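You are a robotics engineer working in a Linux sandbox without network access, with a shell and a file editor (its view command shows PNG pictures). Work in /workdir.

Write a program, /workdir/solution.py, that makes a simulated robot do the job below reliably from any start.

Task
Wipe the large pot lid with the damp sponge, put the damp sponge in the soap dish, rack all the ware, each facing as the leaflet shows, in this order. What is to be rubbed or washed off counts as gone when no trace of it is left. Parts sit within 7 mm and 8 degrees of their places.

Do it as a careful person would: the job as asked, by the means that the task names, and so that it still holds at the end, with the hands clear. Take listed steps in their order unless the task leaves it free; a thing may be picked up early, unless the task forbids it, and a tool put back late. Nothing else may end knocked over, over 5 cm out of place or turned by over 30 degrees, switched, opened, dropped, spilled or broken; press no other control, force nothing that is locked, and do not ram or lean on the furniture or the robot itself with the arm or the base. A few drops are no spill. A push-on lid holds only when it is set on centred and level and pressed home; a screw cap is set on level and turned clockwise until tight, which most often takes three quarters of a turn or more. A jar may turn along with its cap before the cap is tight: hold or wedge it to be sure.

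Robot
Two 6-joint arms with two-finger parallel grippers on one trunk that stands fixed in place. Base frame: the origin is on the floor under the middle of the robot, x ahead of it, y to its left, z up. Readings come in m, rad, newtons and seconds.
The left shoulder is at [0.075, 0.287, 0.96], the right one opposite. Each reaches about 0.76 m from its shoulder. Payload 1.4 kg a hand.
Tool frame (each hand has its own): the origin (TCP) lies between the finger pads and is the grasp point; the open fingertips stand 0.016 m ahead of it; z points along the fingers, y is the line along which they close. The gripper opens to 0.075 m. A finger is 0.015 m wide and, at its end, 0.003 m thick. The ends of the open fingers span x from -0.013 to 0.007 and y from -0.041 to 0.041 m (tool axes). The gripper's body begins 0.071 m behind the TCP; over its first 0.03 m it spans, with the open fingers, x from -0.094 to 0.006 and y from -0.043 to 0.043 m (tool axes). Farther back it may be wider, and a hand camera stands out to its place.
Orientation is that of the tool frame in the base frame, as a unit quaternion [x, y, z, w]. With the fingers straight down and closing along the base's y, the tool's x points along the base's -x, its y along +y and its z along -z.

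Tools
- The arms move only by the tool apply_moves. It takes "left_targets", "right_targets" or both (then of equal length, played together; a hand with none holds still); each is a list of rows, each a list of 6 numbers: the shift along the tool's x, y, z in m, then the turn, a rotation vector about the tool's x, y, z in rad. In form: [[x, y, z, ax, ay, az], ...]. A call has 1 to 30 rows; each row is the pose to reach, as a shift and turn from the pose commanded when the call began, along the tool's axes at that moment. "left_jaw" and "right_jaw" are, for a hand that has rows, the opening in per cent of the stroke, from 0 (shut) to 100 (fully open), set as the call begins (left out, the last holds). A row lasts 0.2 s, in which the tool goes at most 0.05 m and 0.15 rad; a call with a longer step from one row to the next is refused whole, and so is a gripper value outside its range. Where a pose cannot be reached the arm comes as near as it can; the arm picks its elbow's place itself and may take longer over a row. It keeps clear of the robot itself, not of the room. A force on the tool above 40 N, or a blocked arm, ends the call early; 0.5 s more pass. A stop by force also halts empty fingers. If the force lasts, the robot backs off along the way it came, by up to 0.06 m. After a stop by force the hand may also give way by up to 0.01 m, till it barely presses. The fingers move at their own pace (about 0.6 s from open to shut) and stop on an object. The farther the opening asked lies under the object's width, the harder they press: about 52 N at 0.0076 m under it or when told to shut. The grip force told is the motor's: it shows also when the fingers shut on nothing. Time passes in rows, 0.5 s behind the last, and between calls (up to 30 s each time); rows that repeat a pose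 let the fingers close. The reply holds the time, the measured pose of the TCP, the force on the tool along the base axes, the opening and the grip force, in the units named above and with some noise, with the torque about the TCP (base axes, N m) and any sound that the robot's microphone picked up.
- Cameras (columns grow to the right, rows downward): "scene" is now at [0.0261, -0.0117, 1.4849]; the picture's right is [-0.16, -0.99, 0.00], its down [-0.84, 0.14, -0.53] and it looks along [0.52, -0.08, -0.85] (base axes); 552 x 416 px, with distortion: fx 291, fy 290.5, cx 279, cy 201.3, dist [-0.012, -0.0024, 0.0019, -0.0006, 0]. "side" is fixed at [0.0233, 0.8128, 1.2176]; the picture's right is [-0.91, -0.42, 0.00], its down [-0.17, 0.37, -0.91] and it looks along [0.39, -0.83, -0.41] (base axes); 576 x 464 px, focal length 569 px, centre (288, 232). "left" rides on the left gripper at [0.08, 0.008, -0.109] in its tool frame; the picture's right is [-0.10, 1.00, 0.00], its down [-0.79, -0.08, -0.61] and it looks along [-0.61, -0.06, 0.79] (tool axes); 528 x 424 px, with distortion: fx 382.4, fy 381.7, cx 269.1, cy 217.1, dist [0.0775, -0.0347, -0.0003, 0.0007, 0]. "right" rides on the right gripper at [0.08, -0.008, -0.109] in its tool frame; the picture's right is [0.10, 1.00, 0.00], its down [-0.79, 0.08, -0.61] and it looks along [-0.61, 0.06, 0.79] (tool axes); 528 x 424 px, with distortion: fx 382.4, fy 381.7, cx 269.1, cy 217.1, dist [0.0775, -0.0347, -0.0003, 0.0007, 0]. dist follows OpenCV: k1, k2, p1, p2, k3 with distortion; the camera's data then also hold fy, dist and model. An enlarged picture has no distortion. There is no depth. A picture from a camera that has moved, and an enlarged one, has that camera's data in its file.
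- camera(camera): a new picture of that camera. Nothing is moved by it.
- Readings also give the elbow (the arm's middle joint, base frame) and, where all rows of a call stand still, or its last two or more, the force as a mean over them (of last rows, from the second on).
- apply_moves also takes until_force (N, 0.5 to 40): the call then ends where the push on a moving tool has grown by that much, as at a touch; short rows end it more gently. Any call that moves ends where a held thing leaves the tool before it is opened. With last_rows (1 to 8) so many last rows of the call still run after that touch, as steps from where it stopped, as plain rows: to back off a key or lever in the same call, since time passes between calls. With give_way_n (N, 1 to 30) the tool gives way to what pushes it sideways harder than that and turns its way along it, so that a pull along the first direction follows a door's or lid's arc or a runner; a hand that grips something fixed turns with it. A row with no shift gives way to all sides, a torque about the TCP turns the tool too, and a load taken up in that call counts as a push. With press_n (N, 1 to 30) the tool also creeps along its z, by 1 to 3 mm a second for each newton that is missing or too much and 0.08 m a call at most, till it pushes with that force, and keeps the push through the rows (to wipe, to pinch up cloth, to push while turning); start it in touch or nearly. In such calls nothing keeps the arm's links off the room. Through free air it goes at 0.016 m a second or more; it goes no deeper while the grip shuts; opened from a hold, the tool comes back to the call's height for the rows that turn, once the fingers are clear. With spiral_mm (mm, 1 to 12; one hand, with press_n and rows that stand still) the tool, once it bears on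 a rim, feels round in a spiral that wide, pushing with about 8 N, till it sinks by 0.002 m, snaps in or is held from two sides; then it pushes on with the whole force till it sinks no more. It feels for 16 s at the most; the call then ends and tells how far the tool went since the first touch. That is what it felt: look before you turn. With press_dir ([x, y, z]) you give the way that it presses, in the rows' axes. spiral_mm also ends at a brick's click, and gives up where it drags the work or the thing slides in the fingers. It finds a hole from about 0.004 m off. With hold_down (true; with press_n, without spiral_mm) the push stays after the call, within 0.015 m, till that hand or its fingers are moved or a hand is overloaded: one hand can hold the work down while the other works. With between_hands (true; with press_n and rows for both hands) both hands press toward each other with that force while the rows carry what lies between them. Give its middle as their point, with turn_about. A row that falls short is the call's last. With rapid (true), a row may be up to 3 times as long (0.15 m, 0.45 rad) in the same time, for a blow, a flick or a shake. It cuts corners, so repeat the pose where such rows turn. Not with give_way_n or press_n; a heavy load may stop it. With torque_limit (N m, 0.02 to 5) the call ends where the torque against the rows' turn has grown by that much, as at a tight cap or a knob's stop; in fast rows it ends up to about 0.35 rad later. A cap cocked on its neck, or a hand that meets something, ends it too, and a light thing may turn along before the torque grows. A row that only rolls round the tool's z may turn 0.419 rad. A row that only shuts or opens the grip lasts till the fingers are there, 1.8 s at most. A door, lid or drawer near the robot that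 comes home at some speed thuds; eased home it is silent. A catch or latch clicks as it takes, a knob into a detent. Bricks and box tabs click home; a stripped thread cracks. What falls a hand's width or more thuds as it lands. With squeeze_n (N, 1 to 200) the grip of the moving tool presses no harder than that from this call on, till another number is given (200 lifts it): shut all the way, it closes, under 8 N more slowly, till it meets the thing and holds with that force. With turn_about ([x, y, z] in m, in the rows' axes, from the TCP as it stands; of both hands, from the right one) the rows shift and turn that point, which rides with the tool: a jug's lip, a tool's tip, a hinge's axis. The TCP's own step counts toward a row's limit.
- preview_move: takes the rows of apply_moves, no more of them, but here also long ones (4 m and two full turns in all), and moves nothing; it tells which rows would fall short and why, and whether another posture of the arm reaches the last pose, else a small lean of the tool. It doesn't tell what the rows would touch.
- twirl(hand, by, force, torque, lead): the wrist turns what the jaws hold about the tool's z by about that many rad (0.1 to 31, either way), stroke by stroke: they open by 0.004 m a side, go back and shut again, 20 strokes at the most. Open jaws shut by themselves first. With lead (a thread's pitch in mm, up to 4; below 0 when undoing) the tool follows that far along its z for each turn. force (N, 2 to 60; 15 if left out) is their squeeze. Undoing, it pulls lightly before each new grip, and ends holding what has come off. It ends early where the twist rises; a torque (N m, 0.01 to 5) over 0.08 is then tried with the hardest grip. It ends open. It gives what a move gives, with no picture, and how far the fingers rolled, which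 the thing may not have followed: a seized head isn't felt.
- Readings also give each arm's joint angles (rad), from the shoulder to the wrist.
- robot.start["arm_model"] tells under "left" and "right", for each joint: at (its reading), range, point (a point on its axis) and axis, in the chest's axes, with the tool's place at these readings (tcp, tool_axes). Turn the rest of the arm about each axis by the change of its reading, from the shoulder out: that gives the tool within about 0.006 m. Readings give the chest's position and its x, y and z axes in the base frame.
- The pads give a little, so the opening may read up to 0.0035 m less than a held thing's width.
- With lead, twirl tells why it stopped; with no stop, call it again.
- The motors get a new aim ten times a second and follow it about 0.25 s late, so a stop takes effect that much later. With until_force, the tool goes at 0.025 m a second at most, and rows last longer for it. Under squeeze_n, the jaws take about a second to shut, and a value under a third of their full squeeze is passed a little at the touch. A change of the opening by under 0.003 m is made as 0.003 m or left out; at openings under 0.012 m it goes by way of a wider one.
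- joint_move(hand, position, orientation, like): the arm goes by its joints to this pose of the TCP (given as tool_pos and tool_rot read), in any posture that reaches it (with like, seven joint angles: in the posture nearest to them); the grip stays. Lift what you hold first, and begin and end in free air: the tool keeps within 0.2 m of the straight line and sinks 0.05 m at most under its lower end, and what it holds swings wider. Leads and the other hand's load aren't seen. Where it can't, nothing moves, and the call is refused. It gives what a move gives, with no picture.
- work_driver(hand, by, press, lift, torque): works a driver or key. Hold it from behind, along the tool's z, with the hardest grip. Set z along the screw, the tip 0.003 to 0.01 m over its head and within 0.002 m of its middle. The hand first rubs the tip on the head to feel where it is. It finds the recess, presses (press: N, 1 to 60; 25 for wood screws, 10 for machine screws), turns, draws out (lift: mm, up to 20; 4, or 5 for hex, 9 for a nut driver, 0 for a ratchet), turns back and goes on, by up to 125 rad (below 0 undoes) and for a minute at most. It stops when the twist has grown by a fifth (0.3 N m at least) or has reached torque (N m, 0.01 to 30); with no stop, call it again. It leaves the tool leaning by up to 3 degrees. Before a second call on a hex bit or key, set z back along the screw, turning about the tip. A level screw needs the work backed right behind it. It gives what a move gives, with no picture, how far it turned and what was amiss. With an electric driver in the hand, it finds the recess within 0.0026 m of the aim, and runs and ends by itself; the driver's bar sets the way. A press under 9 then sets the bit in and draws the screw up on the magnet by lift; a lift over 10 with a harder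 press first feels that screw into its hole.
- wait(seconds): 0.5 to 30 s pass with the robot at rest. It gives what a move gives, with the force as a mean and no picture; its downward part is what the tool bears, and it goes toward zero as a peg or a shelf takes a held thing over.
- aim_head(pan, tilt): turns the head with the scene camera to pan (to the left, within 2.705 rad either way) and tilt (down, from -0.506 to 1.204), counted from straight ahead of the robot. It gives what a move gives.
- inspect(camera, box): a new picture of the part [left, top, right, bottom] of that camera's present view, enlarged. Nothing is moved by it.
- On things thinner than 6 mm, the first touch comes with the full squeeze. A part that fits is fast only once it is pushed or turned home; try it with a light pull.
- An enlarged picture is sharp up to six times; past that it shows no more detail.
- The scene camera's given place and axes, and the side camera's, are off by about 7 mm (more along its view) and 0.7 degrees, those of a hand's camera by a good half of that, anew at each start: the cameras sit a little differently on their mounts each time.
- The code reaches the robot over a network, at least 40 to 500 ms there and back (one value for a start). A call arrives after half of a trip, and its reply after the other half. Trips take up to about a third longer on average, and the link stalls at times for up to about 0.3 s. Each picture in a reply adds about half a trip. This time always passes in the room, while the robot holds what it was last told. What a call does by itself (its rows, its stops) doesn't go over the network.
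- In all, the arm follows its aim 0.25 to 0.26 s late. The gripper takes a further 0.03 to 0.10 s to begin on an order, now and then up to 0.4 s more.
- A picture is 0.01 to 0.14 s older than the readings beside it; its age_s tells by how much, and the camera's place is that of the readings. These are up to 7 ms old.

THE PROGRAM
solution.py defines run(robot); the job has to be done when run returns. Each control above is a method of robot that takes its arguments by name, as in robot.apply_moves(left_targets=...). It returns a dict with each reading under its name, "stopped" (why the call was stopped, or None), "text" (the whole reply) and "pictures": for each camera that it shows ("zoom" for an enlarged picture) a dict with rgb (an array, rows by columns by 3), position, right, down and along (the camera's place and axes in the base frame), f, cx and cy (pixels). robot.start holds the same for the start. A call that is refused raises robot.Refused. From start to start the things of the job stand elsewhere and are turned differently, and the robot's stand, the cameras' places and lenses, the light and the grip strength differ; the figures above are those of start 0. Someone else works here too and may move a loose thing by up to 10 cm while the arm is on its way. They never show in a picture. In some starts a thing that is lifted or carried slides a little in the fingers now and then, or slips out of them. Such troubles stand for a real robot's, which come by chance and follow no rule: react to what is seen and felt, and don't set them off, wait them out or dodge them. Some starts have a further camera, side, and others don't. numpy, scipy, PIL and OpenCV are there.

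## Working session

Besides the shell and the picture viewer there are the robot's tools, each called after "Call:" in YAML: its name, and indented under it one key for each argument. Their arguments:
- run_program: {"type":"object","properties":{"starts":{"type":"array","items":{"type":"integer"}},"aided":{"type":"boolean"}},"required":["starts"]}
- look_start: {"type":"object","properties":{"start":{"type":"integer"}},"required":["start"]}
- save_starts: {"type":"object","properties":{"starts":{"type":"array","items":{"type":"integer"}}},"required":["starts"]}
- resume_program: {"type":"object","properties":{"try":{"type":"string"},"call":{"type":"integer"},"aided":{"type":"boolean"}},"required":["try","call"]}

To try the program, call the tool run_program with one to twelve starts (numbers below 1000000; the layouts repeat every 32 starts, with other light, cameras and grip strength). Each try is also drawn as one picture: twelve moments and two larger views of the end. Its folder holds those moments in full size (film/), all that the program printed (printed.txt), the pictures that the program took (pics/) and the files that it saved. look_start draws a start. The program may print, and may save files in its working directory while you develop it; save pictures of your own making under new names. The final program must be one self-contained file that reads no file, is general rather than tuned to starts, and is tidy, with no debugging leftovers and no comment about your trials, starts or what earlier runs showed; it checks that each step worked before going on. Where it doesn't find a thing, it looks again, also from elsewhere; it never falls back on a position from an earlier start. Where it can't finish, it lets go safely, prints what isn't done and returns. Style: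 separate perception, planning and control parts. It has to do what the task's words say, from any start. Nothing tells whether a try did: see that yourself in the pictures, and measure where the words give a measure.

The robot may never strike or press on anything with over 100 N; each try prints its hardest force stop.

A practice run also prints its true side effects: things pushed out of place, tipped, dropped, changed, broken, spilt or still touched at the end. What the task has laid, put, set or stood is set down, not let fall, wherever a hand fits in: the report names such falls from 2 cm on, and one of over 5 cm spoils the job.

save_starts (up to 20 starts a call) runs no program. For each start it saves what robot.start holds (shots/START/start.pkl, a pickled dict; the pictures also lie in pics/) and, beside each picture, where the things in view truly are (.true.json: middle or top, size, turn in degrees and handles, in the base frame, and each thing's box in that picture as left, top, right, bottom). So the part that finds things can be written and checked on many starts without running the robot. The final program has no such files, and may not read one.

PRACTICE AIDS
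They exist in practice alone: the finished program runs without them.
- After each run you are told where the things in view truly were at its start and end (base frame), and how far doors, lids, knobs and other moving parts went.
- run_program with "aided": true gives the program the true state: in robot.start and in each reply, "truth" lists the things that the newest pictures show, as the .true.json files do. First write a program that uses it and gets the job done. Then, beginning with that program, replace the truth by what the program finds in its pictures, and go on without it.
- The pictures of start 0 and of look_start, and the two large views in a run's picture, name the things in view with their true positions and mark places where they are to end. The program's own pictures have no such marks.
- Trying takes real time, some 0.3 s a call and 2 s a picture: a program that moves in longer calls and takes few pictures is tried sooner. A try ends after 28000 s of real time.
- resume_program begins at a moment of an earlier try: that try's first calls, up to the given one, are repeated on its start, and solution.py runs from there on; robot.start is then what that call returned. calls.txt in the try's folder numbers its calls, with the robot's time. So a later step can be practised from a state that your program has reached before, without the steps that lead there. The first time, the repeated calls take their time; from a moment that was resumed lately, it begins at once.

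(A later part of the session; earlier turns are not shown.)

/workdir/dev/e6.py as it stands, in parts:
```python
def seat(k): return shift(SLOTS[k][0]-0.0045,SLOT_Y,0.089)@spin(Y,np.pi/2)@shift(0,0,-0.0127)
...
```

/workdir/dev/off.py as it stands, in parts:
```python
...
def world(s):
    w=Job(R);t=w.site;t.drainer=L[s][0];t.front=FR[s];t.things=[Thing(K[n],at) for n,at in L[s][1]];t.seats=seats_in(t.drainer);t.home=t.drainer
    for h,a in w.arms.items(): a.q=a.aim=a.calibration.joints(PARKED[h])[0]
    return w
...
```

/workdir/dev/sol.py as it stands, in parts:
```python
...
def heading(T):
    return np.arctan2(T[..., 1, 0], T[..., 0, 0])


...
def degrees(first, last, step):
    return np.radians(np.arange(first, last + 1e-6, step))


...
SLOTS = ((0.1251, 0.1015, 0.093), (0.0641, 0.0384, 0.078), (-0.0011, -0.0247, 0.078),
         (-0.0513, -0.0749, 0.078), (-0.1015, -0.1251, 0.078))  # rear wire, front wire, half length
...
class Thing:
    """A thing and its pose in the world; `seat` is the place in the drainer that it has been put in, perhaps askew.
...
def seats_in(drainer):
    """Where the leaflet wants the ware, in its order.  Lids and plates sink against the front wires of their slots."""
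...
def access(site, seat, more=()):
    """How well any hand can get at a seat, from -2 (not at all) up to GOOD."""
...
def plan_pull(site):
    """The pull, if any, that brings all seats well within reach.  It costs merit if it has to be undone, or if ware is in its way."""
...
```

```bash
cd /workdir && cat src/85_steps.py && cat src/70_control.py
```

```text
# ======================================================================================
# Control: taking things and putting them down
# ======================================================================================

LOOSE_GRIP, WRIST_PLAY = 5.0, 0.06


class Handler(Workplace):
    """Takes things and sets them down, and checks each of these steps."""

    def look_closely(self, hand, thing, reach):
        """Update a lying thing's pose from the hand's camera, unless too little of it shows."""
        view = self.arms[hand].look()
        carried_ = {arm.held: Thing(arm.held.kind, arm.at @ arm.in_hand) for arm in self.arms.values() if arm.held}
        for other in (carried_.get(other, other) for other in self.site.things if other is not thing):
            if view.project(other.at[:3, 3])[1] < view.project(thing.at[:3, 3])[1]:
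                view.hide(other.parts)
        if view.shows(thing.parts) > 0.1:
            at = sight_lying(view, thing, reach)
            if at is None:
                self.refuted.append(thing.at)
                raise Trouble(f"the {thing.kind.name} is not where it was")
            thing.at = at

    def check_grip(self, hand):
        arm = self.arms[hand]
        least, most = HANDLING[arm.held.kind].widths
        if not least < arm.opening < most:
            name, arm.held = arm.held.kind.name, None
            raise Trouble(f"the {name} is not in the fingers")
        if arm.held.kind is PLATE:
            arm.in_hand = plate_in_fingers(arm.in_hand, arm.opening)

    def shut_on(self, move):
        """Shut the fingers gently, then firmly; tells whether they have a good bite of the thing."""
        arm, handling = self.arms[move.hand], HANDLING[move.thing.kind]
        arm.settle()
        arm.grip(0.0, min(handling.squeeze, 15.0))
        TRACE("shut", arm, move.thing)
        if not max(handling.bite, handling.widths[0]) < arm.opening < handling.widths[1]:
            arm.grip(handling.jaw)
            return False
        arm.held, arm.in_hand = move.thing, inverse(move.hold if move.thing.kind is PLATE else move.grasp)
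        if move.thing.kind is not PLATE and handling.squeeze > 15.0:
            arm.grip(0.0, handling.squeeze)
        return True

    def grasp(self, move, depth=0.0):
        """Close in on a thing, looking at it twice on the way, and shut the fingers on it; failing that, a little deeper."""
        hand, thing, arm = move.hand, move.thing, self.arms[move.hand]
        self.go(hand, ways_to_take(thing.at @ move.grasp)[0], HANDLING[thing.kind].jaw)
        self.look_closely(hand, thing, 0.02)
        for deeper in (0.0, 0.002, 0.004):
            arm.follow(ways_to_take(thing.at @ move.grasp)[2 if deeper else 1:3], 0.1)
            arm.settle(0.0015)
            self.look_closely(hand, thing, 0.014 if deeper else 0.009)
            entry, grasp = ways_to_take(thing.at @ move.grasp)[3:5]
            arm.follow([entry])
            arm.settle(0.002)
            if arm.feel(nudged(grasp, gap(grasp, entry) * (depth + deeper) / ENTRY_BACK)) > 0.013:
                break
            if self.shut_on(move):
                return
        raise Trouble(f"the fingers do not get round the {thing.kind.name}")

    def take(self, move):
        """Grasp and lift a thing.  A plate that does not line up with the fingers is put back and taken less deep."""
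        arm, thing = self.arms[move.hand], move.thing
        for depth in (0.0, -0.0015, -0.003):
            if arm.held:
                self.put(move.hand, Seat(PLATE, thing.at, any_way_round=False))
            self.site.mishaps.append(thing.at @ move.grasp)
            self.grasp(move, depth)
            self.site.mishaps.pop()
            arm.follow([ways_to_take(thing.at @ move.grasp)[-1]], 0.05)
            arm.grip(0.0, HANDLING[thing.kind].squeeze)
            TRACE("lifted", arm, thing)
            self.check_grip(move.hand)
            if thing.kind is not PLATE or thing.astray or arm.opening < 0.003:
                return

    def look_at_held(self, hand):
        """Update a held thing's pose in the hand; gives the picture of the hand's camera."""
        arm = self.arms[hand]
        self.check_grip(hand)
        view = arm.look()
        if arm.held.kind is not SPONGE:
            views = [view, self.around((arm.at @ arm.in_hand)[:3, 3])]
            seen = sight_held([view.seen_from(arm.at) for view in views], arm.held.kind, arm.in_hand, arm.opening)
            arm.in_hand = arm.in_hand if seen is None else seen
        return view

    def swivel(self, hand, angle):
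        """Stand the held lid on its edge and, holding it loosely, turn the hand about its knob, till it is seen to have turned so far."""
        arm, lid = self.arms[hand], self.arms[hand].held
        wanted = inverse(swivelled(inverse(arm.in_hand), angle))
        for _ in range(3):
            merit, way = way_to_swivel(self.site, self.planner(hand), lid, inverse(arm.in_hand), angle + WRIST_PLAY * np.sign(angle))
            if merit == -np.inf:
                raise Trouble(f"there is no room to swivel the {lid.kind.name}")
            self.go(hand, way[0])
            arm.settle()
            self.check_grip(hand)
            if arm.feel(way[1]) > 0.012:
                raise Trouble(f"the {lid.kind.name} does not come down on the table")
            arm.grip(0.0, LOOSE_GRIP)
            TRACE("in", arm, lid, 0.0)
            arm.follow([way[2], way[3], way[3]], 0.04)
            arm.grip(0.0, BY_KNOB.squeeze)
            TRACE("in", arm, lid, 0.0)
            arm.in_hand = inverse(swivelled(inverse(arm.in_hand), 0.9 * angle))
            arm.follow([way[4], way[4]])
            self.look_at_held(hand)
            angle = gap(wanted, arm.in_hand)[4]
            TRACE("swivelled", arm, lid, angle)
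            if abs(angle) < 0.08:
                return

    def way_to(self, hand, seat):
        (merit,), (way,) = ways_to_seat(self.planner(hand), seat, inverse(self.arms[hand].in_hand)[None])
        if merit == -np.inf:
            raise Trouble(f"there is no way to the place of the {seat.kind.name}")
        return way

    def take_aim(self, hand, seat, way):
        """The way to a seat, corrected by a look at the held thing and at what is to bear it."""
        arm, was_in_hand, moved = self.arms[hand], self.arms[hand].in_hand, np.eye(4)
        view = self.look_at_held(hand)
        if seat.host:
            was = seat.host.at
            self.look_closely(hand, seat.host, 0.02)
            moved = seat.host.at @ inverse(was)
            seat.at = moved @ seat.at
        if seat.racked:
            for thing in self.site.things:
                view.hide(Thing(thing.kind, arm.at @ arm.in_hand).parts if thing is arm.held else thing.parts, margin=6)
            self.sight(hand, view, False)
        return moved @ way @ was_in_hand @ inverse(arm.in_hand)

    def lower(self, hand, seat, way):
        """Go down a way by feel; tells whether the held thing got to its end.  For the last step a plate is held loosely."""
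        arm = self.arms[hand]
        arm.follow(way[:2])
        arm.settle()
        for T in way[2:-2]:
            left = arm.feel(T, 10.0)
            TRACE("in", arm, arm.held, left)
            self.check_grip(hand)
            if left > 0.012:
                return False
        if seat.kind is PLATE:
            arm.grip(0.0, LOOSE_GRIP)
        left = arm.feel(way[-2], 10.0)
        TRACE("in", arm, arm.held, left)
        if seat.kind is not PLATE:
            self.check_grip(hand)
        return left < 0.012 and gap(arm.at, way[-2])[2] < 0.007 if seat.racked else left < (0.03 if seat.kind is PLATE else 0.012)

    def put(self, hand, seat):
        arm, thing = self.arms[hand], self.arms[hand].held
        for _ in range(4):
            way = self.way_to(hand, seat)
            self.go(hand, way[0])
            TRACE("hover", arm, thing)
            way = self.take_aim(hand, seat, way)
            planner = self.planner(hand)
            if planner.ease(way).min() < -0.1 or planner.room(way, hand_points(arm.opening)).min() < -0.002:
                continue
            if self.lower(hand, seat, way):
                thing.at, thing.seat = (seat.rest, seat) if seat.racked else (way[-2] @ arm.in_hand, None)
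                if thing.kind is PLATE and not seat.racked:
                    thing.at = seat.at
                thing.astray = not seat.racked and toppled(thing.at)
                return self.let_go(hand, way[-1])
            self.site.mishaps.append(way[-2])
            arm.grip(0.0, HANDLING[thing.kind].squeeze)
            arm.follow([shift(0.0, 0.0, way[0][2, 3] - arm.at[2, 3]) @ arm.at], 0.04)
        raise Trouble(f"the {thing.kind.name} does not go into its place")

    def let_go(self, hand, *way_out):
        arm, thing = self.arms[hand], self.arms[hand].held
        arm.grip(max(HANDLING[thing.kind].release, arm.opening + 0.007))
        arm.held = None
        arm.follow(way_out, 0.05)
        TRACE("out", arm, thing)

    def carry(self, move=None):
        if move is None:
            raise Trouble("a thing cannot be brought to its place")
        TRACE("move", move)
        self.park(*(hand for hand in HANDS if hand != move.hand))
        seat, was = move.seat, copy(move.thing)
        self.take(move)
        if angle := swivel_in(was.kind, move.hold):
            self.swivel(move.hand, angle)
        if seat.host and seat.host.kind is DISH and lies_in(was, seat.host):
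            as_the_hand_sees = pose(None, gap(move.thing.at, was.at)[:3])
            seat.host.at, seat = as_the_hand_sees @ seat.host.at, replace(seat, at=as_the_hand_sees @ seat.at, host=None)
        self.put(move.hand, seat)

    def set_down(self, hand):
        """Get rid of a held thing: on the nearest free spot, or else on whatever lies under it."""
        arm, thing = self.arms[hand], self.arms[hand].held
        thing.at = arm.at @ arm.in_hand
        planner = self.planner(hand)
        seats = (Seat(thing.kind, spot @ spin(Z, turn))
                 for spot in self.site.free_spots(thing, 0.03) for turn in ([0.0] if thing.kind.round else degrees(0, 150, 30)))
        try:
            if angle := swivel_in(thing.kind, inverse(arm.in_hand)):
                self.swivel(hand, -angle)
            self.put(hand, next(seat for seat in seats if ways_to_seat(planner, seat, inverse(arm.in_hand)[None])[0][0] > 0.5))
        except (Trouble, StopIteration):
            if arm.held:
                lowest = min(part[:, 2].min() for part in Thing(thing.kind, arm.at @ arm.in_hand).parts)
                arm.follow([shift(0.0, 0.0, -lowest) @ arm.at], 0.025, until_force=8.0)
                self.let_go(hand, arm.at @ shift(0.0, 0.0, -0.05))

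    def free_hands(self):
        """After trouble: empty both hands and get them clear of the things."""
        for hand in sorted(HANDS, key=lambda hand: not (self.arms[hand].held and self.arms[hand].held.kind is SPONGE)):
            arm = self.arms[hand]
            if arm.held and not HANDLING[arm.held.kind].widths[0] < arm.opening:
                arm.held = None
            if not arm.held:
                arm.grip(max(arm.jaw, arm.opening + 0.012))
            if arm.at[2, 3] < 0.2:
                back = arm.at if arm.held else arm.at @ shift(0.0, 0.0, -0.03)
                arm.follow([back, shift(0.0, 0.0, 0.04) @ back], 0.05)
            if arm.held:
                self.set_down(hand)
            self.park(hand)


# ======================================================================================
# Control: one arm
# ======================================================================================

class Arm:
    """One arm's readings and moves.  Poses are true poses of the tool in the world."""

    FRICTION = np.array([0.0005, 0.004, 0.0, 0.01, 0.007, 0.008])  # how far each joint trails its command

    def __init__(self, robot, hand, base):
        self.robot, self.hand = robot, hand
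        self.note(robot.start)
        mount = inverse(forward(hand, self.q)) @ View(robot.start["pictures"][hand]).told
        self.calibration = Calibration(hand, base, mount)
        self.aim, self.command, self.lead, self.trim = self.q, self.q, np.zeros(6), np.zeros(6)
        self.jaw, self.adrift = STROKE, False
        self.held, self.in_hand = None, None  # a thing, and its pose in the tool frame

    def note(self, reply):
        self.q = np.array(reply[f"{self.hand}_joint angles"])[JOINTS]
        self.opening, self.force = reply[f"{self.hand}_opening"], np.array(reply[f"{self.hand}_wrist_force"])
        self.stopped, self.fell_short = reply.get("stopped"), "out of reach" in reply.get("text", "")

    @property
    def at(self):
        return self.calibration.tool(self.q)

    @property
    def miss(self):
        return norm(gap(forward(self.hand, self.aim), forward(self.hand, self.q))[:3])

    def play(self, qs, jaw=None, **options):
        """Run through joint readings, a row for each, with the joints' friction made up for."""
        self.jaw = self.jaw if jaw is None else float(np.clip(jaw, 0.0, STROKE))
        commands = [self.command]
        for q in qs:
            self.lead = np.clip(self.lead + 3 * (q - self.aim), -self.FRICTION, self.FRICTION)
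            self.aim = q
            commands.append(q + self.lead + self.trim)
        for first in range(0, len(qs), 30):
            tools = forward(self.hand, commands[first:first + 31])
            relative = inverse(tools[0]) @ tools[1:]
            rows = np.c_[relative[:, :3, 3], rotvec(relative[:, :3, :3])].tolist()
            self.note(self.robot.apply_moves(**{f"{self.hand}_targets": rows, f"{self.hand}_jaw": 100 * self.jaw / STROKE}, **options))
            self.command, self.adrift = commands[first + len(rows)], self.adrift or self.fell_short
            if self.stopped:
                way = np.vstack([np.linspace(a, b, 30) for a, b in zip(commands[first:first + 30], commands[first + 1:])])
                self.command = way[norm(forward(self.hand, way)[:, :3, 3] - forward(self.hand, self.q)[:3, 3]).argmin()]
                self.aim, self.adrift = self.command - self.lead - self.trim, True
                return False
        return True

    def anchor(self):
        """After a stop the commanded pose is known only roughly; in free air, set it afresh."""
        if self.adrift:
            T = forward(self.hand, self.q)
            try:
                self.note(self.robot.joint_move(hand=self.hand, position=T[:3, 3].tolist(), like=np.insert(self.q, 2, 0.0).tolist(),
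                                                orientation=Rotation.from_matrix(T[:3, :3]).as_quat().tolist()))
            except self.robot.Refused:
                return
            self.aim = self.command = backward(self.hand, T)[0]
            self.lead, self.trim, self.adrift = np.zeros(6), np.zeros(6), False

    def settle(self, tolerance=0.001, tries=4):
        """Correct the command until the tool is at its aim."""
        for _ in range(tries):
            miss = gap(forward(self.hand, self.aim), forward(self.hand, self.q))
            if norm(miss[:3]) < tolerance and norm(miss[3:]) < 10 * tolerance:
                return
            short = np.clip(self.aim - self.q, -0.05, 0.05)
            self.trim = self.trim + 0.7 * short
            self.lead = np.clip(self.lead + [0.0, 0.5, 0.0, 1.0, 1.0, 1.0] * short, -self.FRICTION, self.FRICTION)
            self.play([self.aim])

    def follow(self, poses, speed=0.06, jaw=None, **options):
        """Move on straight lines through poses, at about this speed (m/s); tells whether it got there."""
        last, qs = self.calibration.tool(self.aim), []
        for T in poses:
            step = gap(T, last)
            count = int(np.ceil(max(norm(step[:3]), 0.2 * norm(step[3:]), 1e-4) / (0.2 * speed)))
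            qs += list(self.calibration.joints(between(last, T, count))[0])
            last = T
        return self.play(subdivided(self.hand, [self.aim] + qs, 0.035, 0.11), jaw, **options)

    def feel(self, T, force=8.0):
        """Move to a pose unless something is in the way; gives the distance that is left."""
        left = norm(gap(T, self.at)[:3])
        for _ in range(3):
            before, arrived = left, self.follow([T], 0.025, until_force=force)
            left = norm(gap(T, self.at)[:3])
            if arrived or left < 0.005 or left > before - 0.004:
                break
        return left

    def drag(self, T):
        """Slide something along the table until the tool is at a pose; the aim runs ahead as far as the soft arm trails it."""
        lead, least, most = np.zeros(6), [-0.06, -0.06, -0.01, -0.3, -0.3, -0.3], [0.06, 0.06, 0.04, 0.3, 0.3, 0.3]
        for goal in [*between(self.at, T, 1 + int(norm(gap(T, self.at)[:3]) / 0.006)), *[T] * 12]:
            there, stuck = norm(gap(T, self.at)[:2]) < 0.003, norm(self.force) > 27.0
            if there or stuck or not self.follow([nudged(goal, lead)], 0.025, until_force=15.0):
                return
            TRACE("dragged", self, goal)
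            lead = np.clip(lead + 0.4 * gap(goal, self.at), least, most)

    def travel(self, way, jaw=None):
        """Go along a planned way, slowly at both ends."""
        qs = subdivided(self.hand, np.vstack([self.aim, way[1:]]), 0.033, 0.11)
        ends = np.vstack([self.aim, qs])
        rows = np.vstack([(ends[0] + ends[1]) / 2, qs[:-1], (ends[-2] + ends[-1]) / 2, qs[-1], qs[-1]])
        if not self.play(rows, jaw) or self.miss > 0.035:
            raise Trouble(f"the {self.hand} arm was stopped on its way")

    def grip(self, opening, squeeze=None):
        self.play([self.aim], opening, **({} if squeeze is None else {"squeeze_n": squeeze}))

    def look(self):
        """A picture from the hand's camera, with the hand masked out."""
        view = View(self.robot.camera(camera=self.hand)["pictures"][self.hand])
        view.hide(hand_parts(self.opening), self.calibration.mount(), 4 if self.calibration.mount_fit else 12)
        view.at = self.at @ self.calibration.mount()
        return view
```

```bash
cd /workdir/dev && export OMP_NUM_THREADS=1 && cat > t1.py <<'E'
from off import *
for s in range(32):
    w=world(s);site=w.site
    t=time.time();p=plan_pull(site)
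    tr=copy(site)
    if p: tr.drainer=site.drainer@p.effect
    tr.things=[]
    filled=[Thing(seat.kind, seat.rest, seat) for seat in seats_in(tr.drainer)]
    a=[access(tr,th.seat,filled[:min(k,len(SLOTS))]) for k,th in enumerate(filled)]
    print(s,np.round(site.drainer[:2,3],3),round(np.degrees(heading(site.drainer))),p and (p.y,round(p.slide,3)),np.round(a,1),flush=True)
print([s.kind.name for s in seats_in(tr.drainer)])
E
timeout 550 python3 t1.py
```

```text
0 [ 0.61 -0.13] -1 None [1.7 1.7 1.7 1.7 1.7 1.7 1.7 1.7 1.7 1.7 1.7 1.7]
1 [0.66 0.01] 0 None [1.7 1.7 1.7 1.7 1.7 1.7 1.7 1.7 1.7 1.7 1.7 1.4]
2 [ 0.62 -0.01] 1 None [1.7 1.7 1.7 1.7 1.7 1.7 1.7 1.7 1.7 1.7 1.7 1.7]
3 [0.61 0.05] 2 None [1.7 1.7 1.7 1.7 1.7 1.7 1.7 1.7 1.7 1.7 1.7 1.7]
4 [ 0.57 -0.16] -1 None [1.7 1.7 1.7 1.7 1.7 1.7 1.7 1.7 1.7 1.7 1.7 1.7]
5 [ 0.63 -0.05] -1 None [1.7 1.7 1.7 1.7 1.7 1.7 1.7 1.7 1.7 1.7 1.7 1.7]
6 [0.66 0.05] 8 (0.065, np.float64(-0.031)) [1.7 1.7 1.7 1.7 1.7 1.7 1.7 1.7 1.7 1.7 1.7 1.1]
7 [ 0.59 -0.01] -2 None [1.7 1.7 1.7 1.7 1.7 1.7 1.7 1.7 1.7 1.7 1.7 1.7]
8 [ 0.57 -0.05] -5 None [1.7 1.7 1.7 1.7 1.7 1.7 1.7 1.7 1.7 1.7 1.7 1.7]
9 [ 0.57 -0.07] 0 None [1.7 1.7 1.7 1.7 1.7 1.7 1.7 1.7 1.7 1.7 1.7 1.7]
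10 [ 0.6 -0.1] 1 None [1.7 1.7 1.7 1.7 1.7 1.7 1.7 1.7 1.7 1.7 1.7 1.7]
11 [ 0.64 -0.01] 0 None [1.7 1.7 1.7 1.7 1.7 1.7 1.7 1.7 1.7 1.7 1.7 1.7]
12 [ 0.69 -0.01] 0 (0.065, np.float64(-0.031)) [1.7 1.7 1.7 1.7 1.7 1.7 1.7 1.7 1.7 1.7 1.7 1.3]
13 [ 0.58 -0.05] 2 None [1.7 1.7 1.7 1.7 1.7 1.7 1.7 1.7 1.7 1.7 1.7 1.7]
14 [ 0.63 -0.1 ] -5 None [1.7 1.7 1.7 1.7 1.7 1.7 1.7 1.7 1.7 1.7 1.7 1.7]
15 [0.61 0.01] 3 None [1.7 1.7 1.7 1.7 1.7 1.7 1.7 1.7 1.7 1.7 1.7 1.7]
16 [ 0.69 -0.11] -1 (0.11, np.float64(-0.038)) [1.7 1.7 1.7 1.7 1.7 1.7 1.7 1.7 1.7 1.7 1.7 1.7]
17 [ 0.62 -0.04] -1 None [1.7 1.7 1.7 1.7 1.7 1.7 1.7 1.7 1.7 1.7 1.7 1.7]
18 [ 0.66 -0.02] -173 (0.11, np.float64(0.094)) [ 1.6 -0.2  1.7  1.7 -2.   1.7  1.7  1.7  1.4  1.7  1.1  1.7]
19 [ 0.56 -0.07] 0 None [1.7 1.7 1.7 1.7 1.7 1.7 1.7 1.7 1.7 1.7 1.7 1.7]
20 [0.59 0.04] 4 None [1.7 1.7 1.7 1.7 1.7 1.7 1.7 1.7 1.7 1.7 1.7 1.7]
21 [0.7  0.02] -2 (0.065, np.float64(-0.031)) [1.7 1.7 1.6 1.7 1.7 1.7 1.7 1.7 1.7 1.7 1.7 0.9]
22 [ 0.61 -0.05] 2 None [1.7 1.7 1.7 1.7 1.7 1.7 1.7 1.7 1.7 1.7 1.7 1.7]
23 [0.65 0.01] -3 (0.11, np.float64(-0.01)) [1.7 1.7 1.7 1.7 1.7 1.7 1.7 1.7 1.7 1.7 1.7 1.7]
24 [ 0.61 -0.01] 1 None [1.7 1.7 1.7 1.7 1.7 1.7 1.7 1.7 1.7 1.7 1.7 1.7]
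25 [ 0.61 -0.04] 0 None [1.7 1.7 1.7 1.7 1.7 1.7 1.7 1.7 1.7 1.7 1.7 1.7]
26 [ 0.62 -0.06] -1 None [1.7 1.7 1.7 1.7 1.7 1.7 1.7 1.7 1.7 1.7 1.7 1.7]
27 [0.55 0.06] 1 None [1.7 1.7 1.7 1.7 1.7 1.7 1.7 1.7 1.7 1.7 1.7 1.7]
28 [ 0.56 -0.16] -1 None [1.7 1.7 1.7 1.7 1.7 1.7 1.7 1.7 1.7 1.7 1.7 1.7]
29 [ 0.65 -0.06] 0 None [1.7 1.7 1.7 1.7 1.7 1.7 1.7 1.7 1.7 1.7 1.7 1.7]
30 [ 0.63 -0.05] -4 None [1.7 1.7 1.7 1.7 1.7 1.7 1.7 1.7 1.7 1.7 1.7 1.7]
31 [ 0.64 -0.09] -2 None [1.7 1.7 1.7 1.7 1.7 1.7 1.7 1.7 1.7 1.7 1.7 1.7]
['large lid', 'small lid', 'plate', 'plate', 'plate', 'tumbler', 'tumbler', 'tumbler', 'bowl', 'bowl', 'bowl', 'cutlery cup']
```

```bash
cd /workdir && cat src/10_models.py
```

```text
# ======================================================================================
# Models: the drainer, the ware and the hand (m)
# ======================================================================================

# The drainer's frame: origin on the table under its middle, x toward the large lid's slot,
# y toward the wire slots.
TRAY_X, TRAY_Y, TRAY_FLOOR, TRAY_WALL = 0.139, 0.222, 0.0153, 0.0472
SLOT_Y, WIRE_Z, WIRE_RADIUS = 0.121, 0.0629, 0.0021
SLOTS = ((0.1251, 0.1015, 0.093), (0.0641, 0.0384, 0.078), (-0.0011, -0.0247, 0.078),
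         (-0.0513, -0.0749, 0.078), (-0.1015, -0.1251, 0.078))  # rear wire, front wire, half length
PEG_YS = (-0.0209, -0.0981, -0.1753)
TALL_PEG, SHORT_PEG = (0.0, 0.022, 0.0071, 0.0653), (-0.0925, 0.0255, 0.012, 0.0374)  # x, foot, tip, top
RING_AT, RING_RADIUS, RING_TOP = (0.0922, -0.0981), 0.0336, 0.0444


def drainer_white_parts():
    """The drainer's white pieces, each as the corners of a convex body."""
    parts = []
    for k, (rear, front, half) in enumerate(SLOTS):
        for side in (-1, 1):
            bend = [(0.0, WIRE_Z), (half - 0.007, WIRE_Z), (half - 0.002, WIRE_Z - 0.002),
                    (half, WIRE_Z - 0.007), (half, TRAY_FLOOR)]
            for x in (rear, front):
                way = [(x, SLOT_Y + side * y, z) for y, z in bend]
                parts += [rod(a, b, WIRE_RADIUS) for a, b in zip(way, way[1:])]
            if k + 1 < len(SLOTS):
                for y in (SLOT_Y + side * 0.016, SLOT_Y + side * 0.048):
                    parts.append(rod((front, y, WIRE_Z), (SLOTS[k + 1][0], y, WIRE_Z), WIRE_RADIUS))
    for x, foot, tip, top in (TALL_PEG, SHORT_PEG):
        fin = np.vstack([corners((-foot, foot), (-0.0014, 0.0014), (TRAY_FLOOR, TRAY_FLOOR + 0.0045)),
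                         corners((-tip, tip), (-0.0014, 0.0014), (top,))])
        parts += [carried(shift(x, y, 0.0) @ spin(Z, a), fin) for y in PEG_YS for a in (-np.pi / 4, np.pi / 4)]
    parts.append(np.vstack([circle(RING_RADIUS, z, 32, RING_AT) for z in (TRAY_FLOOR, RING_TOP)]))
    parts += [corners((0.0, x), (y, y - np.sign(y) * 0.003), (TRAY_FLOOR, TRAY_WALL))
              for x in (-TRAY_X, TRAY_X) for y in (-TRAY_Y, TRAY_Y)]
    return parts


SKIM = 0.008  # floors count as this much lower, because fingertips are meant to come close to them
DRAINER_WHITE = drainer_white_parts()
DRAINER_DARK = [corners((x, x + 2 * TRAY_X / 3), (y, y + TRAY_Y / 2), (TRAY_FLOOR,))
                for x in np.arange(3) * 2 * TRAY_X / 3 - TRAY_X for y in np.arange(4) * TRAY_Y / 2 - TRAY_Y]
DRAINER_SOLIDS = (
    [block((-TRAY_X, TRAY_X), (-TRAY_Y, TRAY_Y), (0.0, TRAY_FLOOR - SKIM)),
     block((-0.127, 0.127), (SLOT_Y - 0.08, SLOT_Y + 0.08), (0.0, WIRE_Z + WIRE_RADIUS)),
     block((0.099, 0.127), (SLOT_Y - 0.095, SLOT_Y + 0.095), (0.0, WIRE_Z + WIRE_RADIUS)),
     drum(RING_RADIUS, 0.0, RING_TOP, RING_AT)]
    + [block((s * TRAY_X, s * (TRAY_X - 0.003)), (-TRAY_Y, TRAY_Y), (0.0, 0.025)) for s in (-1, 1)]
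    + [block((-TRAY_X, TRAY_X), (s * TRAY_Y, s * (TRAY_Y - 0.003)), (0.0, TRAY_WALL)) for s in (-1, 1)]
    + [drum((foot + 2 * tip) / 3, 0.0, top, (x, y)) for x, foot, tip, top in (TALL_PEG, SHORT_PEG) for y in PEG_YS])

KNOB_RADIUS, KNOB_LOW, KNOB_MIDDLE, KNOB_TOP = 0.015, 0.025, 0.031, 0.037
PLATE_RADIUS, PLATE_HEIGHT, FLANGE_Z = 0.0697, 0.015, 0.0137
DOME_RADIUS, DOME_TOP = 0.205, 0.0157
SPONGE_SIZE, DISH_SIZE, DISH_FLOOR = (0.085, 0.0555, 0.028), (0.119, 0.085, 0.016), 0.0035


@dataclass(eq=False)
class Kind:
    """A sort of thing; its frame is on the table under its middle, as it lies at the start.

    solids: its bulk.  parts: convex bodies that give its outline.  lines: closed edges
    that show within the outline from above.  tint: the name of its colour, at the height `height`.
    """
    name: str
    count: int
    radius: float
    height: float
    tint: str
    solids: list
    parts: list
    lines: list
    round: bool = True


def turned(*profile):
    return np.vstack([circle(radius, z, 48) for radius, z in profile])


def oblong(x, y, z, corner):
    ring = circle(corner, z, 16)
    return ring + np.sign(circle(1.0, 0.0, 16) @ matrix(0.01 * Z).T) * [x / 2 - corner, y / 2 - corner, 0.0]


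def lid_kind(name, radius):
    solids = [drum(radius, 0.0, 0.003), drum(radius - 0.015, 0.0, 0.01), drum(radius * 0.55, 0.0, 0.015),
              drum(KNOB_RADIUS, 0.0, KNOB_TOP)]
    parts = [turned((radius, 0.0012)), turned((radius - 0.008, 0.0012), (0.55 * radius, 0.011), (0.015, 0.0155)),
             turned((KNOB_RADIUS, KNOB_LOW), (KNOB_RADIUS, KNOB_TOP))]
    return Kind(name, 1, radius, KNOB_TOP, "black", solids, parts, [turned((radius - 0.008, 0.0012))])


def cup_kind(name, count, foot, top, height, tint):
    solids = [drum(foot, 0.0, height / 2), drum((foot + 2 * top) / 3, 0.0, height)]
    return Kind(name, count, max(foot, top), height, tint, solids, [turned((foot, 0.0), (top, height))],
                [turned((top, height)), turned((foot, 0.0))])


def box_kind(name, size, corner, tint, hollow=False):
    x, y, z = size
    solids = [block((-x / 2, x / 2), (-y / 2, y / 2), (0.0, DISH_FLOOR if hollow else z))]
    for s in (-1, 1) if hollow else ():
        solids += [block((s * x / 2, s * (x / 2 - 0.002)), (-y / 2, y / 2), (0.0, z)),
                   block((-x / 2, x / 2), (s * y / 2, s * (y / 2 - 0.002)), (0.0, z))]
    rims = [oblong(x, y, z, corner)] + [oblong(x - 0.006, y - 0.006, z, corner)] * hollow
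    return Kind(name, 1, np.hypot(x, y) / 2, z, tint, solids, [np.vstack([oblong(x, y, 0.0, corner), rims[0]])], rims, False)


LARGE_LID, SMALL_LID = lid_kind("large lid", 0.085), lid_kind("small lid", 0.07)
PLATE = Kind("plate", 3, PLATE_RADIUS, PLATE_HEIGHT, "any",
             [drum(0.055, 0.0, PLATE_HEIGHT), drum(PLATE_RADIUS, 0.01, PLATE_HEIGHT)],
             [turned((PLATE_RADIUS, 0.0147), (0.061, 0.0125)), turned((0.0505, 0.0), (0.061, 0.0125))],
             [turned((0.0607, 0.0131)), turned((0.0503, 0.0013))])
TUMBLER = cup_kind("tumbler", 3, 0.0293, 0.0243, 0.084, "steel")
BOWL = cup_kind("bowl", 3, 0.0327, 0.0285, 0.0343, "steel")
CADDY = cup_kind("cutlery cup", 1, 0.0275, 0.0285, 0.09, "teal")
SPONGE = box_kind("sponge", SPONGE_SIZE, 0.009, "green")
DISH = box_kind("soap dish", DISH_SIZE, 0.001, "pink or green", hollow=True)
LIDS, CUPS = (LARGE_LID, SMALL_LID), (TUMBLER, BOWL, CADDY)
WARE = (*LIDS, PLATE, *CUPS)
KINDS = (SPONGE, DISH) + WARE


def on_side(cup, headings):
    """Poses of a cup that lies on the table with its middle over the origin and its top toward these headings."""
    top, foot = (line[0, 0] for line in cup.lines)
    return spin(Z, headings) @ shift(-cup.height / 2, 0.0, 0.0) @ spin(Y, np.pi / 2 + (foot - top) / cup.height) @ shift(-foot, 0.0, 0.0)


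def toppled(at):
    return at[2, 2] < 0.6


@dataclass(eq=False)
class Thing:
    """A thing and its pose in the world; `seat` is the place in the drainer that it has been put in, perhaps askew.

    It is astray if it has fallen over, or onto something.
    """
    kind: Kind
    at: np.ndarray
    seat: "Seat" = None
    askew: bool = False
    astray: bool = False

    @property
    def solids(self):
        return [solid.moved(self.at) for solid in self.kind.solids]

    @property
    def parts(self):
        return [carried(self.at, part) for part in self.kind.parts]


def missing_from(things):
    """The kind of each thing of the job that is not among these."""
    return [kind for kind in KINDS for _ in range(kind.count - sum(thing.kind is kind for thing in things))]


@dataclass(eq=False)
class Seat:
    """A pose that a thing is to take; `ridge` is the height of what surrounds it or goes into it there.

    host: the loose thing that bears it there.  rest: in the drainer, the pose that it settles in when let go.
    """
    kind: Kind
    at: np.ndarray
    ridge: float = 0.0
    any_way_round: bool = True
    host: Thing = None
    rest: np.ndarray = None

    @property
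    def racked(self):
        return self.rest is not None


def seats_in(drainer):
    """Where the leaflet wants the ware, in its order.  Lids and plates sink against the front wires of their slots."""
    places = []
    for kind, (rear, _, _) in zip((LARGE_LID, SMALL_LID, PLATE, PLATE, PLATE), SLOTS):
        foot = shift(rear - 0.0045, SLOT_Y, 0.019)
        upright = shift(0.0, 0.0, kind.radius) @ (spin(Y, np.pi / 2) @ shift(0.0, 0.0, -FLANGE_Z) if kind is PLATE else spin(-Y, np.pi / 2))
        places.append((kind, foot @ upright, WIRE_Z, foot @ shift(0.002, 0.0, -0.0015) @ spin(-Y, np.radians(6)) @ upright))
    for kind, (x, _, _, top) in ((TUMBLER, TALL_PEG), (BOWL, SHORT_PEG)):
        places += [(kind, shift(x, y, TRAY_FLOOR), top, shift(x, y, TRAY_FLOOR)) for y in PEG_YS]
    places.append((CADDY, shift(*RING_AT, TRAY_FLOOR), RING_TOP, shift(*RING_AT, TRAY_FLOOR)))
    return [Seat(kind, drainer @ at, ridge, rest=drainer @ rest) for kind, at, ridge, rest in places]


def seat_in_dish(dish):
    return Seat(SPONGE, dish.at @ shift(0.0, 0.0, DISH_FLOOR), dish.kind.height, host=dish)


def lies_in(sponge, dish):
    outline_ = carried(inverse(dish.at) @ sponge.at, sponge.kind.lines[0])
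    return bool((np.abs(outline_[:, :2]) < np.array(DISH_SIZE[:2]) / 2).all())


def is_centred(sponge, dish):
    relative = inverse(dish.at) @ sponge.at
    return norm(relative[:2, 3]) < 0.0055 and abs(relative[1, 0]) < 0.1 and not sponge.astray


def sponge_on_dome(angles, slope):
    """Poses of the sponge, in the large lid's frame, that lie on the dome with one end toward the knob."""
    return (shift(0.0, 0.0, DOME_TOP - DOME_RADIUS) @ spin(Z, angles) @ spin(Y, slope)
            @ shift(0.064 - DOME_RADIUS * slope, 0.0, DOME_RADIUS) @ spin(Z, np.pi))


def seat_on_dome(lid, facing):
    """The sponge at rest on the large lid and the table, on the side of the heading `facing`."""
    return Seat(SPONGE, pose(None, lid.at[:3, 3]) @ sponge_on_dome(facing, np.radians(10)), KNOB_TOP, host=lid)


STROKE, FINGER_TIP = 0.075, 0.016
PADS, PINCH = shift(0.0, 0.0, 0.006), shift(0.0, 0.0, 0.012)  # where the fingers bear on a bulky thing, and on a plate
FINGER_SECTIONS = ((0.016, -0.006, 0.003), (0.008, -0.012, 0.0042), (0.0, -0.018, 0.0055), (-0.016, -0.031, 0.008),
                   (-0.026, -0.05, 0.013), (-0.036, -0.068, 0.018), (-0.048, -0.095, 0.022),
                   (-0.06, -0.095, 0.024), (-0.072, -0.095, 0.024))  # z, x of the slanted edge, thickness


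def fingertip_parts(opening):
    """The last 32 mm of both fingers, as the hand's camera sees them."""
    h = opening / 2
    return [np.array([[0.0054, s * h, 0.016], [-0.0056, s * h, 0.016], [-0.0292, s * h, -0.016], [0.007, s * h, -0.016],
                      [0.0054, s * (h + 0.0029), 0.017], [0.007, s * (h + 0.0079), -0.016]]) for s in (-1, 1)]


def hand_parts(opening):
    """Convex pieces of the fingers and the palm."""
    parts = [corners((-0.096, 0.006), (-0.043, 0.043), (-0.058, -0.09))]
    for s in (-1, 1):
        slabs = [corners((x, 0.007), (s * opening / 2, s * (opening / 2 + t)), (z,)) for z, x, t in FINGER_SECTIONS]
        parts += [np.vstack(slabs[:4]), np.vstack(slabs[3:])]
    return parts


@cache
def hand_points(opening):
    """Points on the surface of the hand with its camera, in the tool frame."""
    points = [corners(np.linspace(x, 0.007, 2 + int((0.007 - x) / 0.02)), (s * opening / 2, s * (opening / 2 + t)), (z,))
              for z, x, t in FINGER_SECTIONS for s in (-1, 1)]
    points += [[x, 0.0, z] for z, x, _ in FINGER_SECTIONS[4:7]]
    points.append(corners(np.linspace(-0.096, 0.005, 5), np.linspace(-0.043, 0.043, 5), (-0.061, -0.09)))
    points += [circle(0.031, z, 8, (-0.045, 0.0)) for z in (-0.11, -0.135, -0.16, -0.18, -0.2)]
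    points.append(corners(np.linspace(0.0, 0.075, 6), (0.0,), (-0.118, -0.128)))
    points.append(corners((0.071, 0.105), (-0.021, 0.0, 0.021), (-0.121,)))
    points.append(corners((0.088,), (-0.021, 0.0, 0.021), (-0.104, -0.138)))
    return np.vstack(points + [corners((-0.096,), (-0.022, 0.022), (-0.112,))])
```

```bash
cd /workdir && ls runs/053_start181/ | grep -v -E '^(c[0-9]+|d[0-9]+)' | head; ls runs/053_start181/film | head -20; cut -c1-200 runs/053_start181/log.txt | sed -n '104,152p'
```

```text
calls.txt
film
film.png
log.txt
pics
printed.txt
solution.py
00_0s.png
01_55s.png
02_117s.png
03_165s.png
04_262s.png
05_404s.png
06_597s.png
07_778s.png
08_959s.png
09_1132s.png
10_1394s.png
11_1590s.png
survey seated 14  d027 drainer [-0.1  0. ] -2.2 t 576 c328 w2162 p28
   at sponge [433.3  22.1   3.5] -91
   at large lid [413.6 250.    0. ] 0
PULL Shove(y=0.065, slide=np.float64(-0.03791417983817437)) t 576 c328 w2166 p32
  call 331 apply_moves t 595.1 stopped in row 13 (left hand): the force on the tool changed by as much as  []
  call 332 apply_moves t 596.7 stopped in row 3 (left hand): the force on the tool changed by as much as w []
TROUBLE the fingers do not get at the drainer t 597 c332 w2183 p32 draw_drainer_near>shove_drainer
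survey seated 14  d029 drainer [-22.    3.8] -1.1 t 614 c348 w2215 p39
PULL Shove(y=0.17, slide=np.float64(-0.01571621094259419)) t 614 c348 w2217 p41
    dragged [ 3.7  0.4 -0.7] [  4.9  -2.    0.3  -4.3 -22.   -4.7] [571.9 178.9  61.6]
    dragged [ 4.5 -1.  -1.1] [  9.2  -0.1   0.8  -8.7 -37.1   4.5] [570.7 179.2  61.7]
    dragged [ 6.3  0.1 -1.1] [ 13.    0.2   2.5  -1.5 -52.9   8.3] [568.9 177.9  63. ]
    dragged [7.8 0.4 0.7] [ 15.5   0.8   2.7   1.7 -64.2  10.6] [565.9 176.9  62.8]
    dragged [7.4 2.6 3.3] [ 15.8   0.5   4.    1.8 -60.2  12.1] [560.6 175.1  63.7]
    dragged [5.  2.6 2.6] [ 15.1   0.5   5.2   3.6 -63.6  15. ] [554.4 173.4  64.5]
    dragged [9.1 2.8 6.7] [ 18.7   2.    5.6  -0.3 -75.9  18.3] [552.4 173.3  64.5]
    dragged [7.3 2.9 9.8] [ 16.2   0.7   4.5   3.8 -62.6  14.5] [549.9 172.   63.4]
    dragged [ 9.5  4.  12.1] [ 14.1   1.    3.2   6.  -52.8  10.5] [547.8 172.3  62.1]
    dragged [12.4  3.5 11.1] [ 12.    0.3   2.7   6.8 -48.9   6.5] [545.7 171.6  61.6]
    dragged [13.8  3.2 14.4] [ 12.    0.3   2.9   6.2 -52.8   6.5] [545.7 171.6  61.8]
    dragged [10.6  3.4 10.5] [ 11.5   0.3   2.6   7.1 -47.    6.5] [545.3 171.7  61.5]
    dragged [13.7  2.7 14.8] [ 11.2   0.7   2.1   4.7 -37.6   8. ] [544.9 172.1  61. ]
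    dragged [10.2  3.6 15.7] [ 11.4   1.5   1.5   7.1 -22.7   1.9] [545.1 172.8  60.4]
    dragged [10.7  4.9 14.9] [ 11.8   0.    1.8   6.6 -12.6  -0.4] [545.5 171.4  60.7]
    dragged [11.2  4.1 15.8] [ 12.1   1.    2.1   7.  -10.6   1.6] [545.9 172.4  61. ]
    dragged [10.4  4.5 16.4] [11.9  0.5  1.9 -0.4 -1.4  0.7] [545.6 171.9  60.8]
    dragged [10.1  4.5 16.2] [11.9  0.5  1.9 -0.4 -1.4  0.7] [545.6 171.9  60.8]
    dragged [10.7  5.4 16.8] [11.8  0.5  1.6  0.4  2.5 -1.3] [545.5 171.9  60.5]
  drawn [10.7  5.4 16.8] [  71.8    4.    11.6   19.  -288.1   47.2]
survey seated 14  d031 drainer [-31.4   3.9] 1.4 t 666 c383 w2281 p48
SAVED c383 call 383 t 665.7 wall 2281
PULL Shove(y=0.065, slide=np.float64(-0.006329862617406021)) t 666 c383 w2282 p49
    dragged [ 2.6 -0.5 -0.4] [  4.1   3.4   2.9  10.3 -16.8   2.2] [556.5  77.1  64.6]
    dragged [ 4.4  1.5 -0.7] [  8.2   3.1   4.2  12.4 -34.4  -2.3] [555.3  75.   64.5]
    dragged [ 8.2  2.1 -0.4] [ 12.1   3.6   5.4  13.9 -54.3  -4.4] [553.9  73.7  64.3]
    dragged [3.5 3.  3.7] [  8.6   1.7   5.8  13.1 -44.5  -0.9] [550.4  71.9  64.7]
    dragged [5.8 3.5 3.2] [  8.7   1.6   5.9  14.5 -41.2   0.9] [550.5  71.8  64.8]
    dragged [5.4 1.9 5.6] [  8.    2.    5.3  15.  -40.3   0.9] [549.9  72.2  64.2]
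    dragged [8.6 3.3 5.9] [  7.7   1.9   5.1  14.8 -36.8   0.3] [549.5  72.1  64. ]
    dragged [8.5 2.4 4.7] [  7.6   1.4   5.6  12.4 -35.4  -0.5] [549.5  71.5  64.5]
    dragged [7.  3.3 3. ] [  5.3  -0.1   5.9   3.8 -19.9  -4.9] [547.1  70.1  64.8]
    dragged [9.9 0.8 3. ] [  5.5  -0.3   6.7   1.8 -23.3  -4.9] [547.3  69.9  65.6]
    dragged [8.8 2.6 3.7] [  4.5  -0.6   6.   -2.  -19.1  -4.4] [546.3  69.5  64.9]
    dragged [8.6 1.7 3.9] [  2.9  -2.1   6.7 -11.1  -8.5  -5. ] [544.7  68.   65.6]
    dragged [11.   2.9  4.5] [  2.3  -3.    6.7 -11.6  -9.3  -7. ] [544.1  67.1  65.6]
    dragged [7.9 2.3 3.7] [  0.1  -3.3   7.  -15.2   2.2  -4.4] [541.9  66.9  65.9]
    dragged [ 9.9 -1.   6.4] [  0.8  -2.3   6.9 -15.9  -0.8  -2.1] [542.6  67.9  65.8]
  drawn [ 9.9 -1.   6.4] [  35.     1.4   16.9   12.8 -153.6  -14.7]
survey seated 14  d033 drainer [-38.    2.7] 2.6 t 716 c418 w2338 p51
```

View /workdir/runs/053_start181/film/06_597s.png

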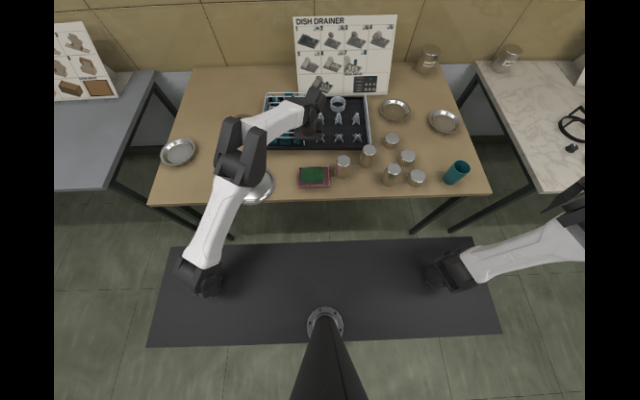

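```bash
cd /workdir && sed -n '329,338p' runs/053_start181/calls.txt | cut -c1-260; grep -h -E 'PULL|drawn|get at the drainer|survey seated.*drainer' runs/05[23]_start{140,144,149,151,166}/log.txt 2>/dev/null| grep -A2 PULL | cut -c1-150 | head -60
```

```text
329 590.6 s apply_moves
330 591.5 s apply_moves
331 595.1 s apply_moves
332 596.7 s apply_moves
333 596.9 s camera
334 597.1 s camera
335 597.4 s camera
336 603.2 s apply_moves
337 605.4 s apply_moves
338 606.3 s joint_move
PULL Shove(y=0.065, slide=np.float64(-0.02396076365004665)) t 589 c391 w2139 p38
  drawn [10.1 -1.   7.1] [  52.3  -13.9   15.4  -43.3 -218.1  -34.8]
survey seated 14  d034 drainer [-18.5   1.3] 2.5 t 638 c436 w2206 p47
PULL Shove(y=0.065, slide=np.float64(-0.012424900377229195)) t 638 c436 w2208 p48
  drawn [8.3 1.  4.4] [  42.8   -9.1   13.4  -22.1 -175.7  -24.7]
survey seated 14  d036 drainer [-28.3   1.1] 4.1 t 692 c482 w2277 p56
--
PULL Shove(y=0.065, slide=np.float64(-0.03795585010127943)) t 601 c371 w2214 p36
  drawn [4.9 0.7 6.5] [  37.1   13.5   17.7   43.4 -157.4   20.6]
survey seated 14  d029 drainer [-32.7   0.9] 4.5 t 652 c407 w2278 p44
--
PULL Shove(y=0.065, slide=np.float64(-0.037957406915226435)) t 532 c317 w2092 p32
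  drawn [ 8.  -1.2  4. ] [  41.1  -11.6   19.6  -36.2 -175.4  -22.1]
survey seated 14  d029 drainer [-29.8   2.8] 2.5 t 584 c357 w2161 p41
PULL Shove(y=0.065, slide=np.float64(-0.00803367640587932)) t 584 c357 w2162 p42
  drawn [7.5 1.  3.6] [  33.2   -2.6   14.6   -8.4 -145.7  -15. ]
survey seated 14  d031 drainer [-35.3   2.5] 3.3 t 630 c390 w2215 p45
--
PULL Shove(y=0.065, slide=np.float64(-0.03797897584874568)) t 584 c360 w2210 p30
  drawn [14.3 -3.7 15.8] [  67.2  -15.9   12.   -44.3 -279.8  -60.5]
survey seated 14  d030 drainer [-27.3  -4.4] 11.9 t 644 c411 w2285 p38
```

```bash
cd /workdir && python3 - <<'E'
import glob,json,os
fs=sorted(glob.glob('runs/053_start181/pics/*.json'),key=lambda f:int(os.path.basename(f).split('_')[0]))
for f in fs:
    n=os.path.basename(f)
    if 'zoom' not in n and 60<int(n.split('_')[0])<130: print(n[:-5],end=' ')
E
cat m.sh
```

```text
062_right 066_left 071_left 084_left 098_left 104_left 116_left #!/bin/bash
# m.sh rundir pattern cols [w h]
python3 - "$@" <<'P'
import sys,glob,cv2,numpy as np
d,pat,cols=sys.argv[1],sys.argv[2],int(sys.argv[3])
fs=sorted(set(f for p in pat.split(',') for f in glob.glob(f'/workdir/runs/{d}/{p}') if not f.endswith('pkl')))
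ims=[cv2.imread(f) for f in fs]
W=int(sys.argv[4]) if len(sys.argv)>4 else ims[0].shape[1];H=int(W*ims[0].shape[0]/ims[0].shape[1])
ims=[cv2.resize(i,(W,H),interpolation=cv2.INTER_AREA) for i in ims]
for i,f in zip(ims,fs): cv2.putText(i,f.split('/')[-1][:-4],(4,14),0,0.5,(0,0,255),1,cv2.LINE_AA)
while len(ims)%cols: ims.append(ims[0]*0)
cv2.imwrite('/workdir/pics/m.png',np.vstack([np.hstack(ims[i:i+cols]) for i in range(0,len(ims),cols)]));print(len(fs))
P
```

```bash
cd /workdir && python3 - <<'E'
import glob,json,os
fs=sorted(glob.glob('runs/053_start181/pics/*.json'),key=lambda f:int(os.path.basename(f).split('_')[0]))
for f in fs:
    n=os.path.basename(f)
    if 'zoom' not in n and 116<int(n.split('_')[0])<330: print(n[:-5],end=' ')
E
./m.sh 053_start181 'd028*' 1 1200
```

```text
136_left 142_left 154_left 155_left 167_right 173_right 185_left 190_left 215_left 230_left 249_left 255_left 273_left 292_left 308_left 320_left 321_left 326_right 327_right 1
```

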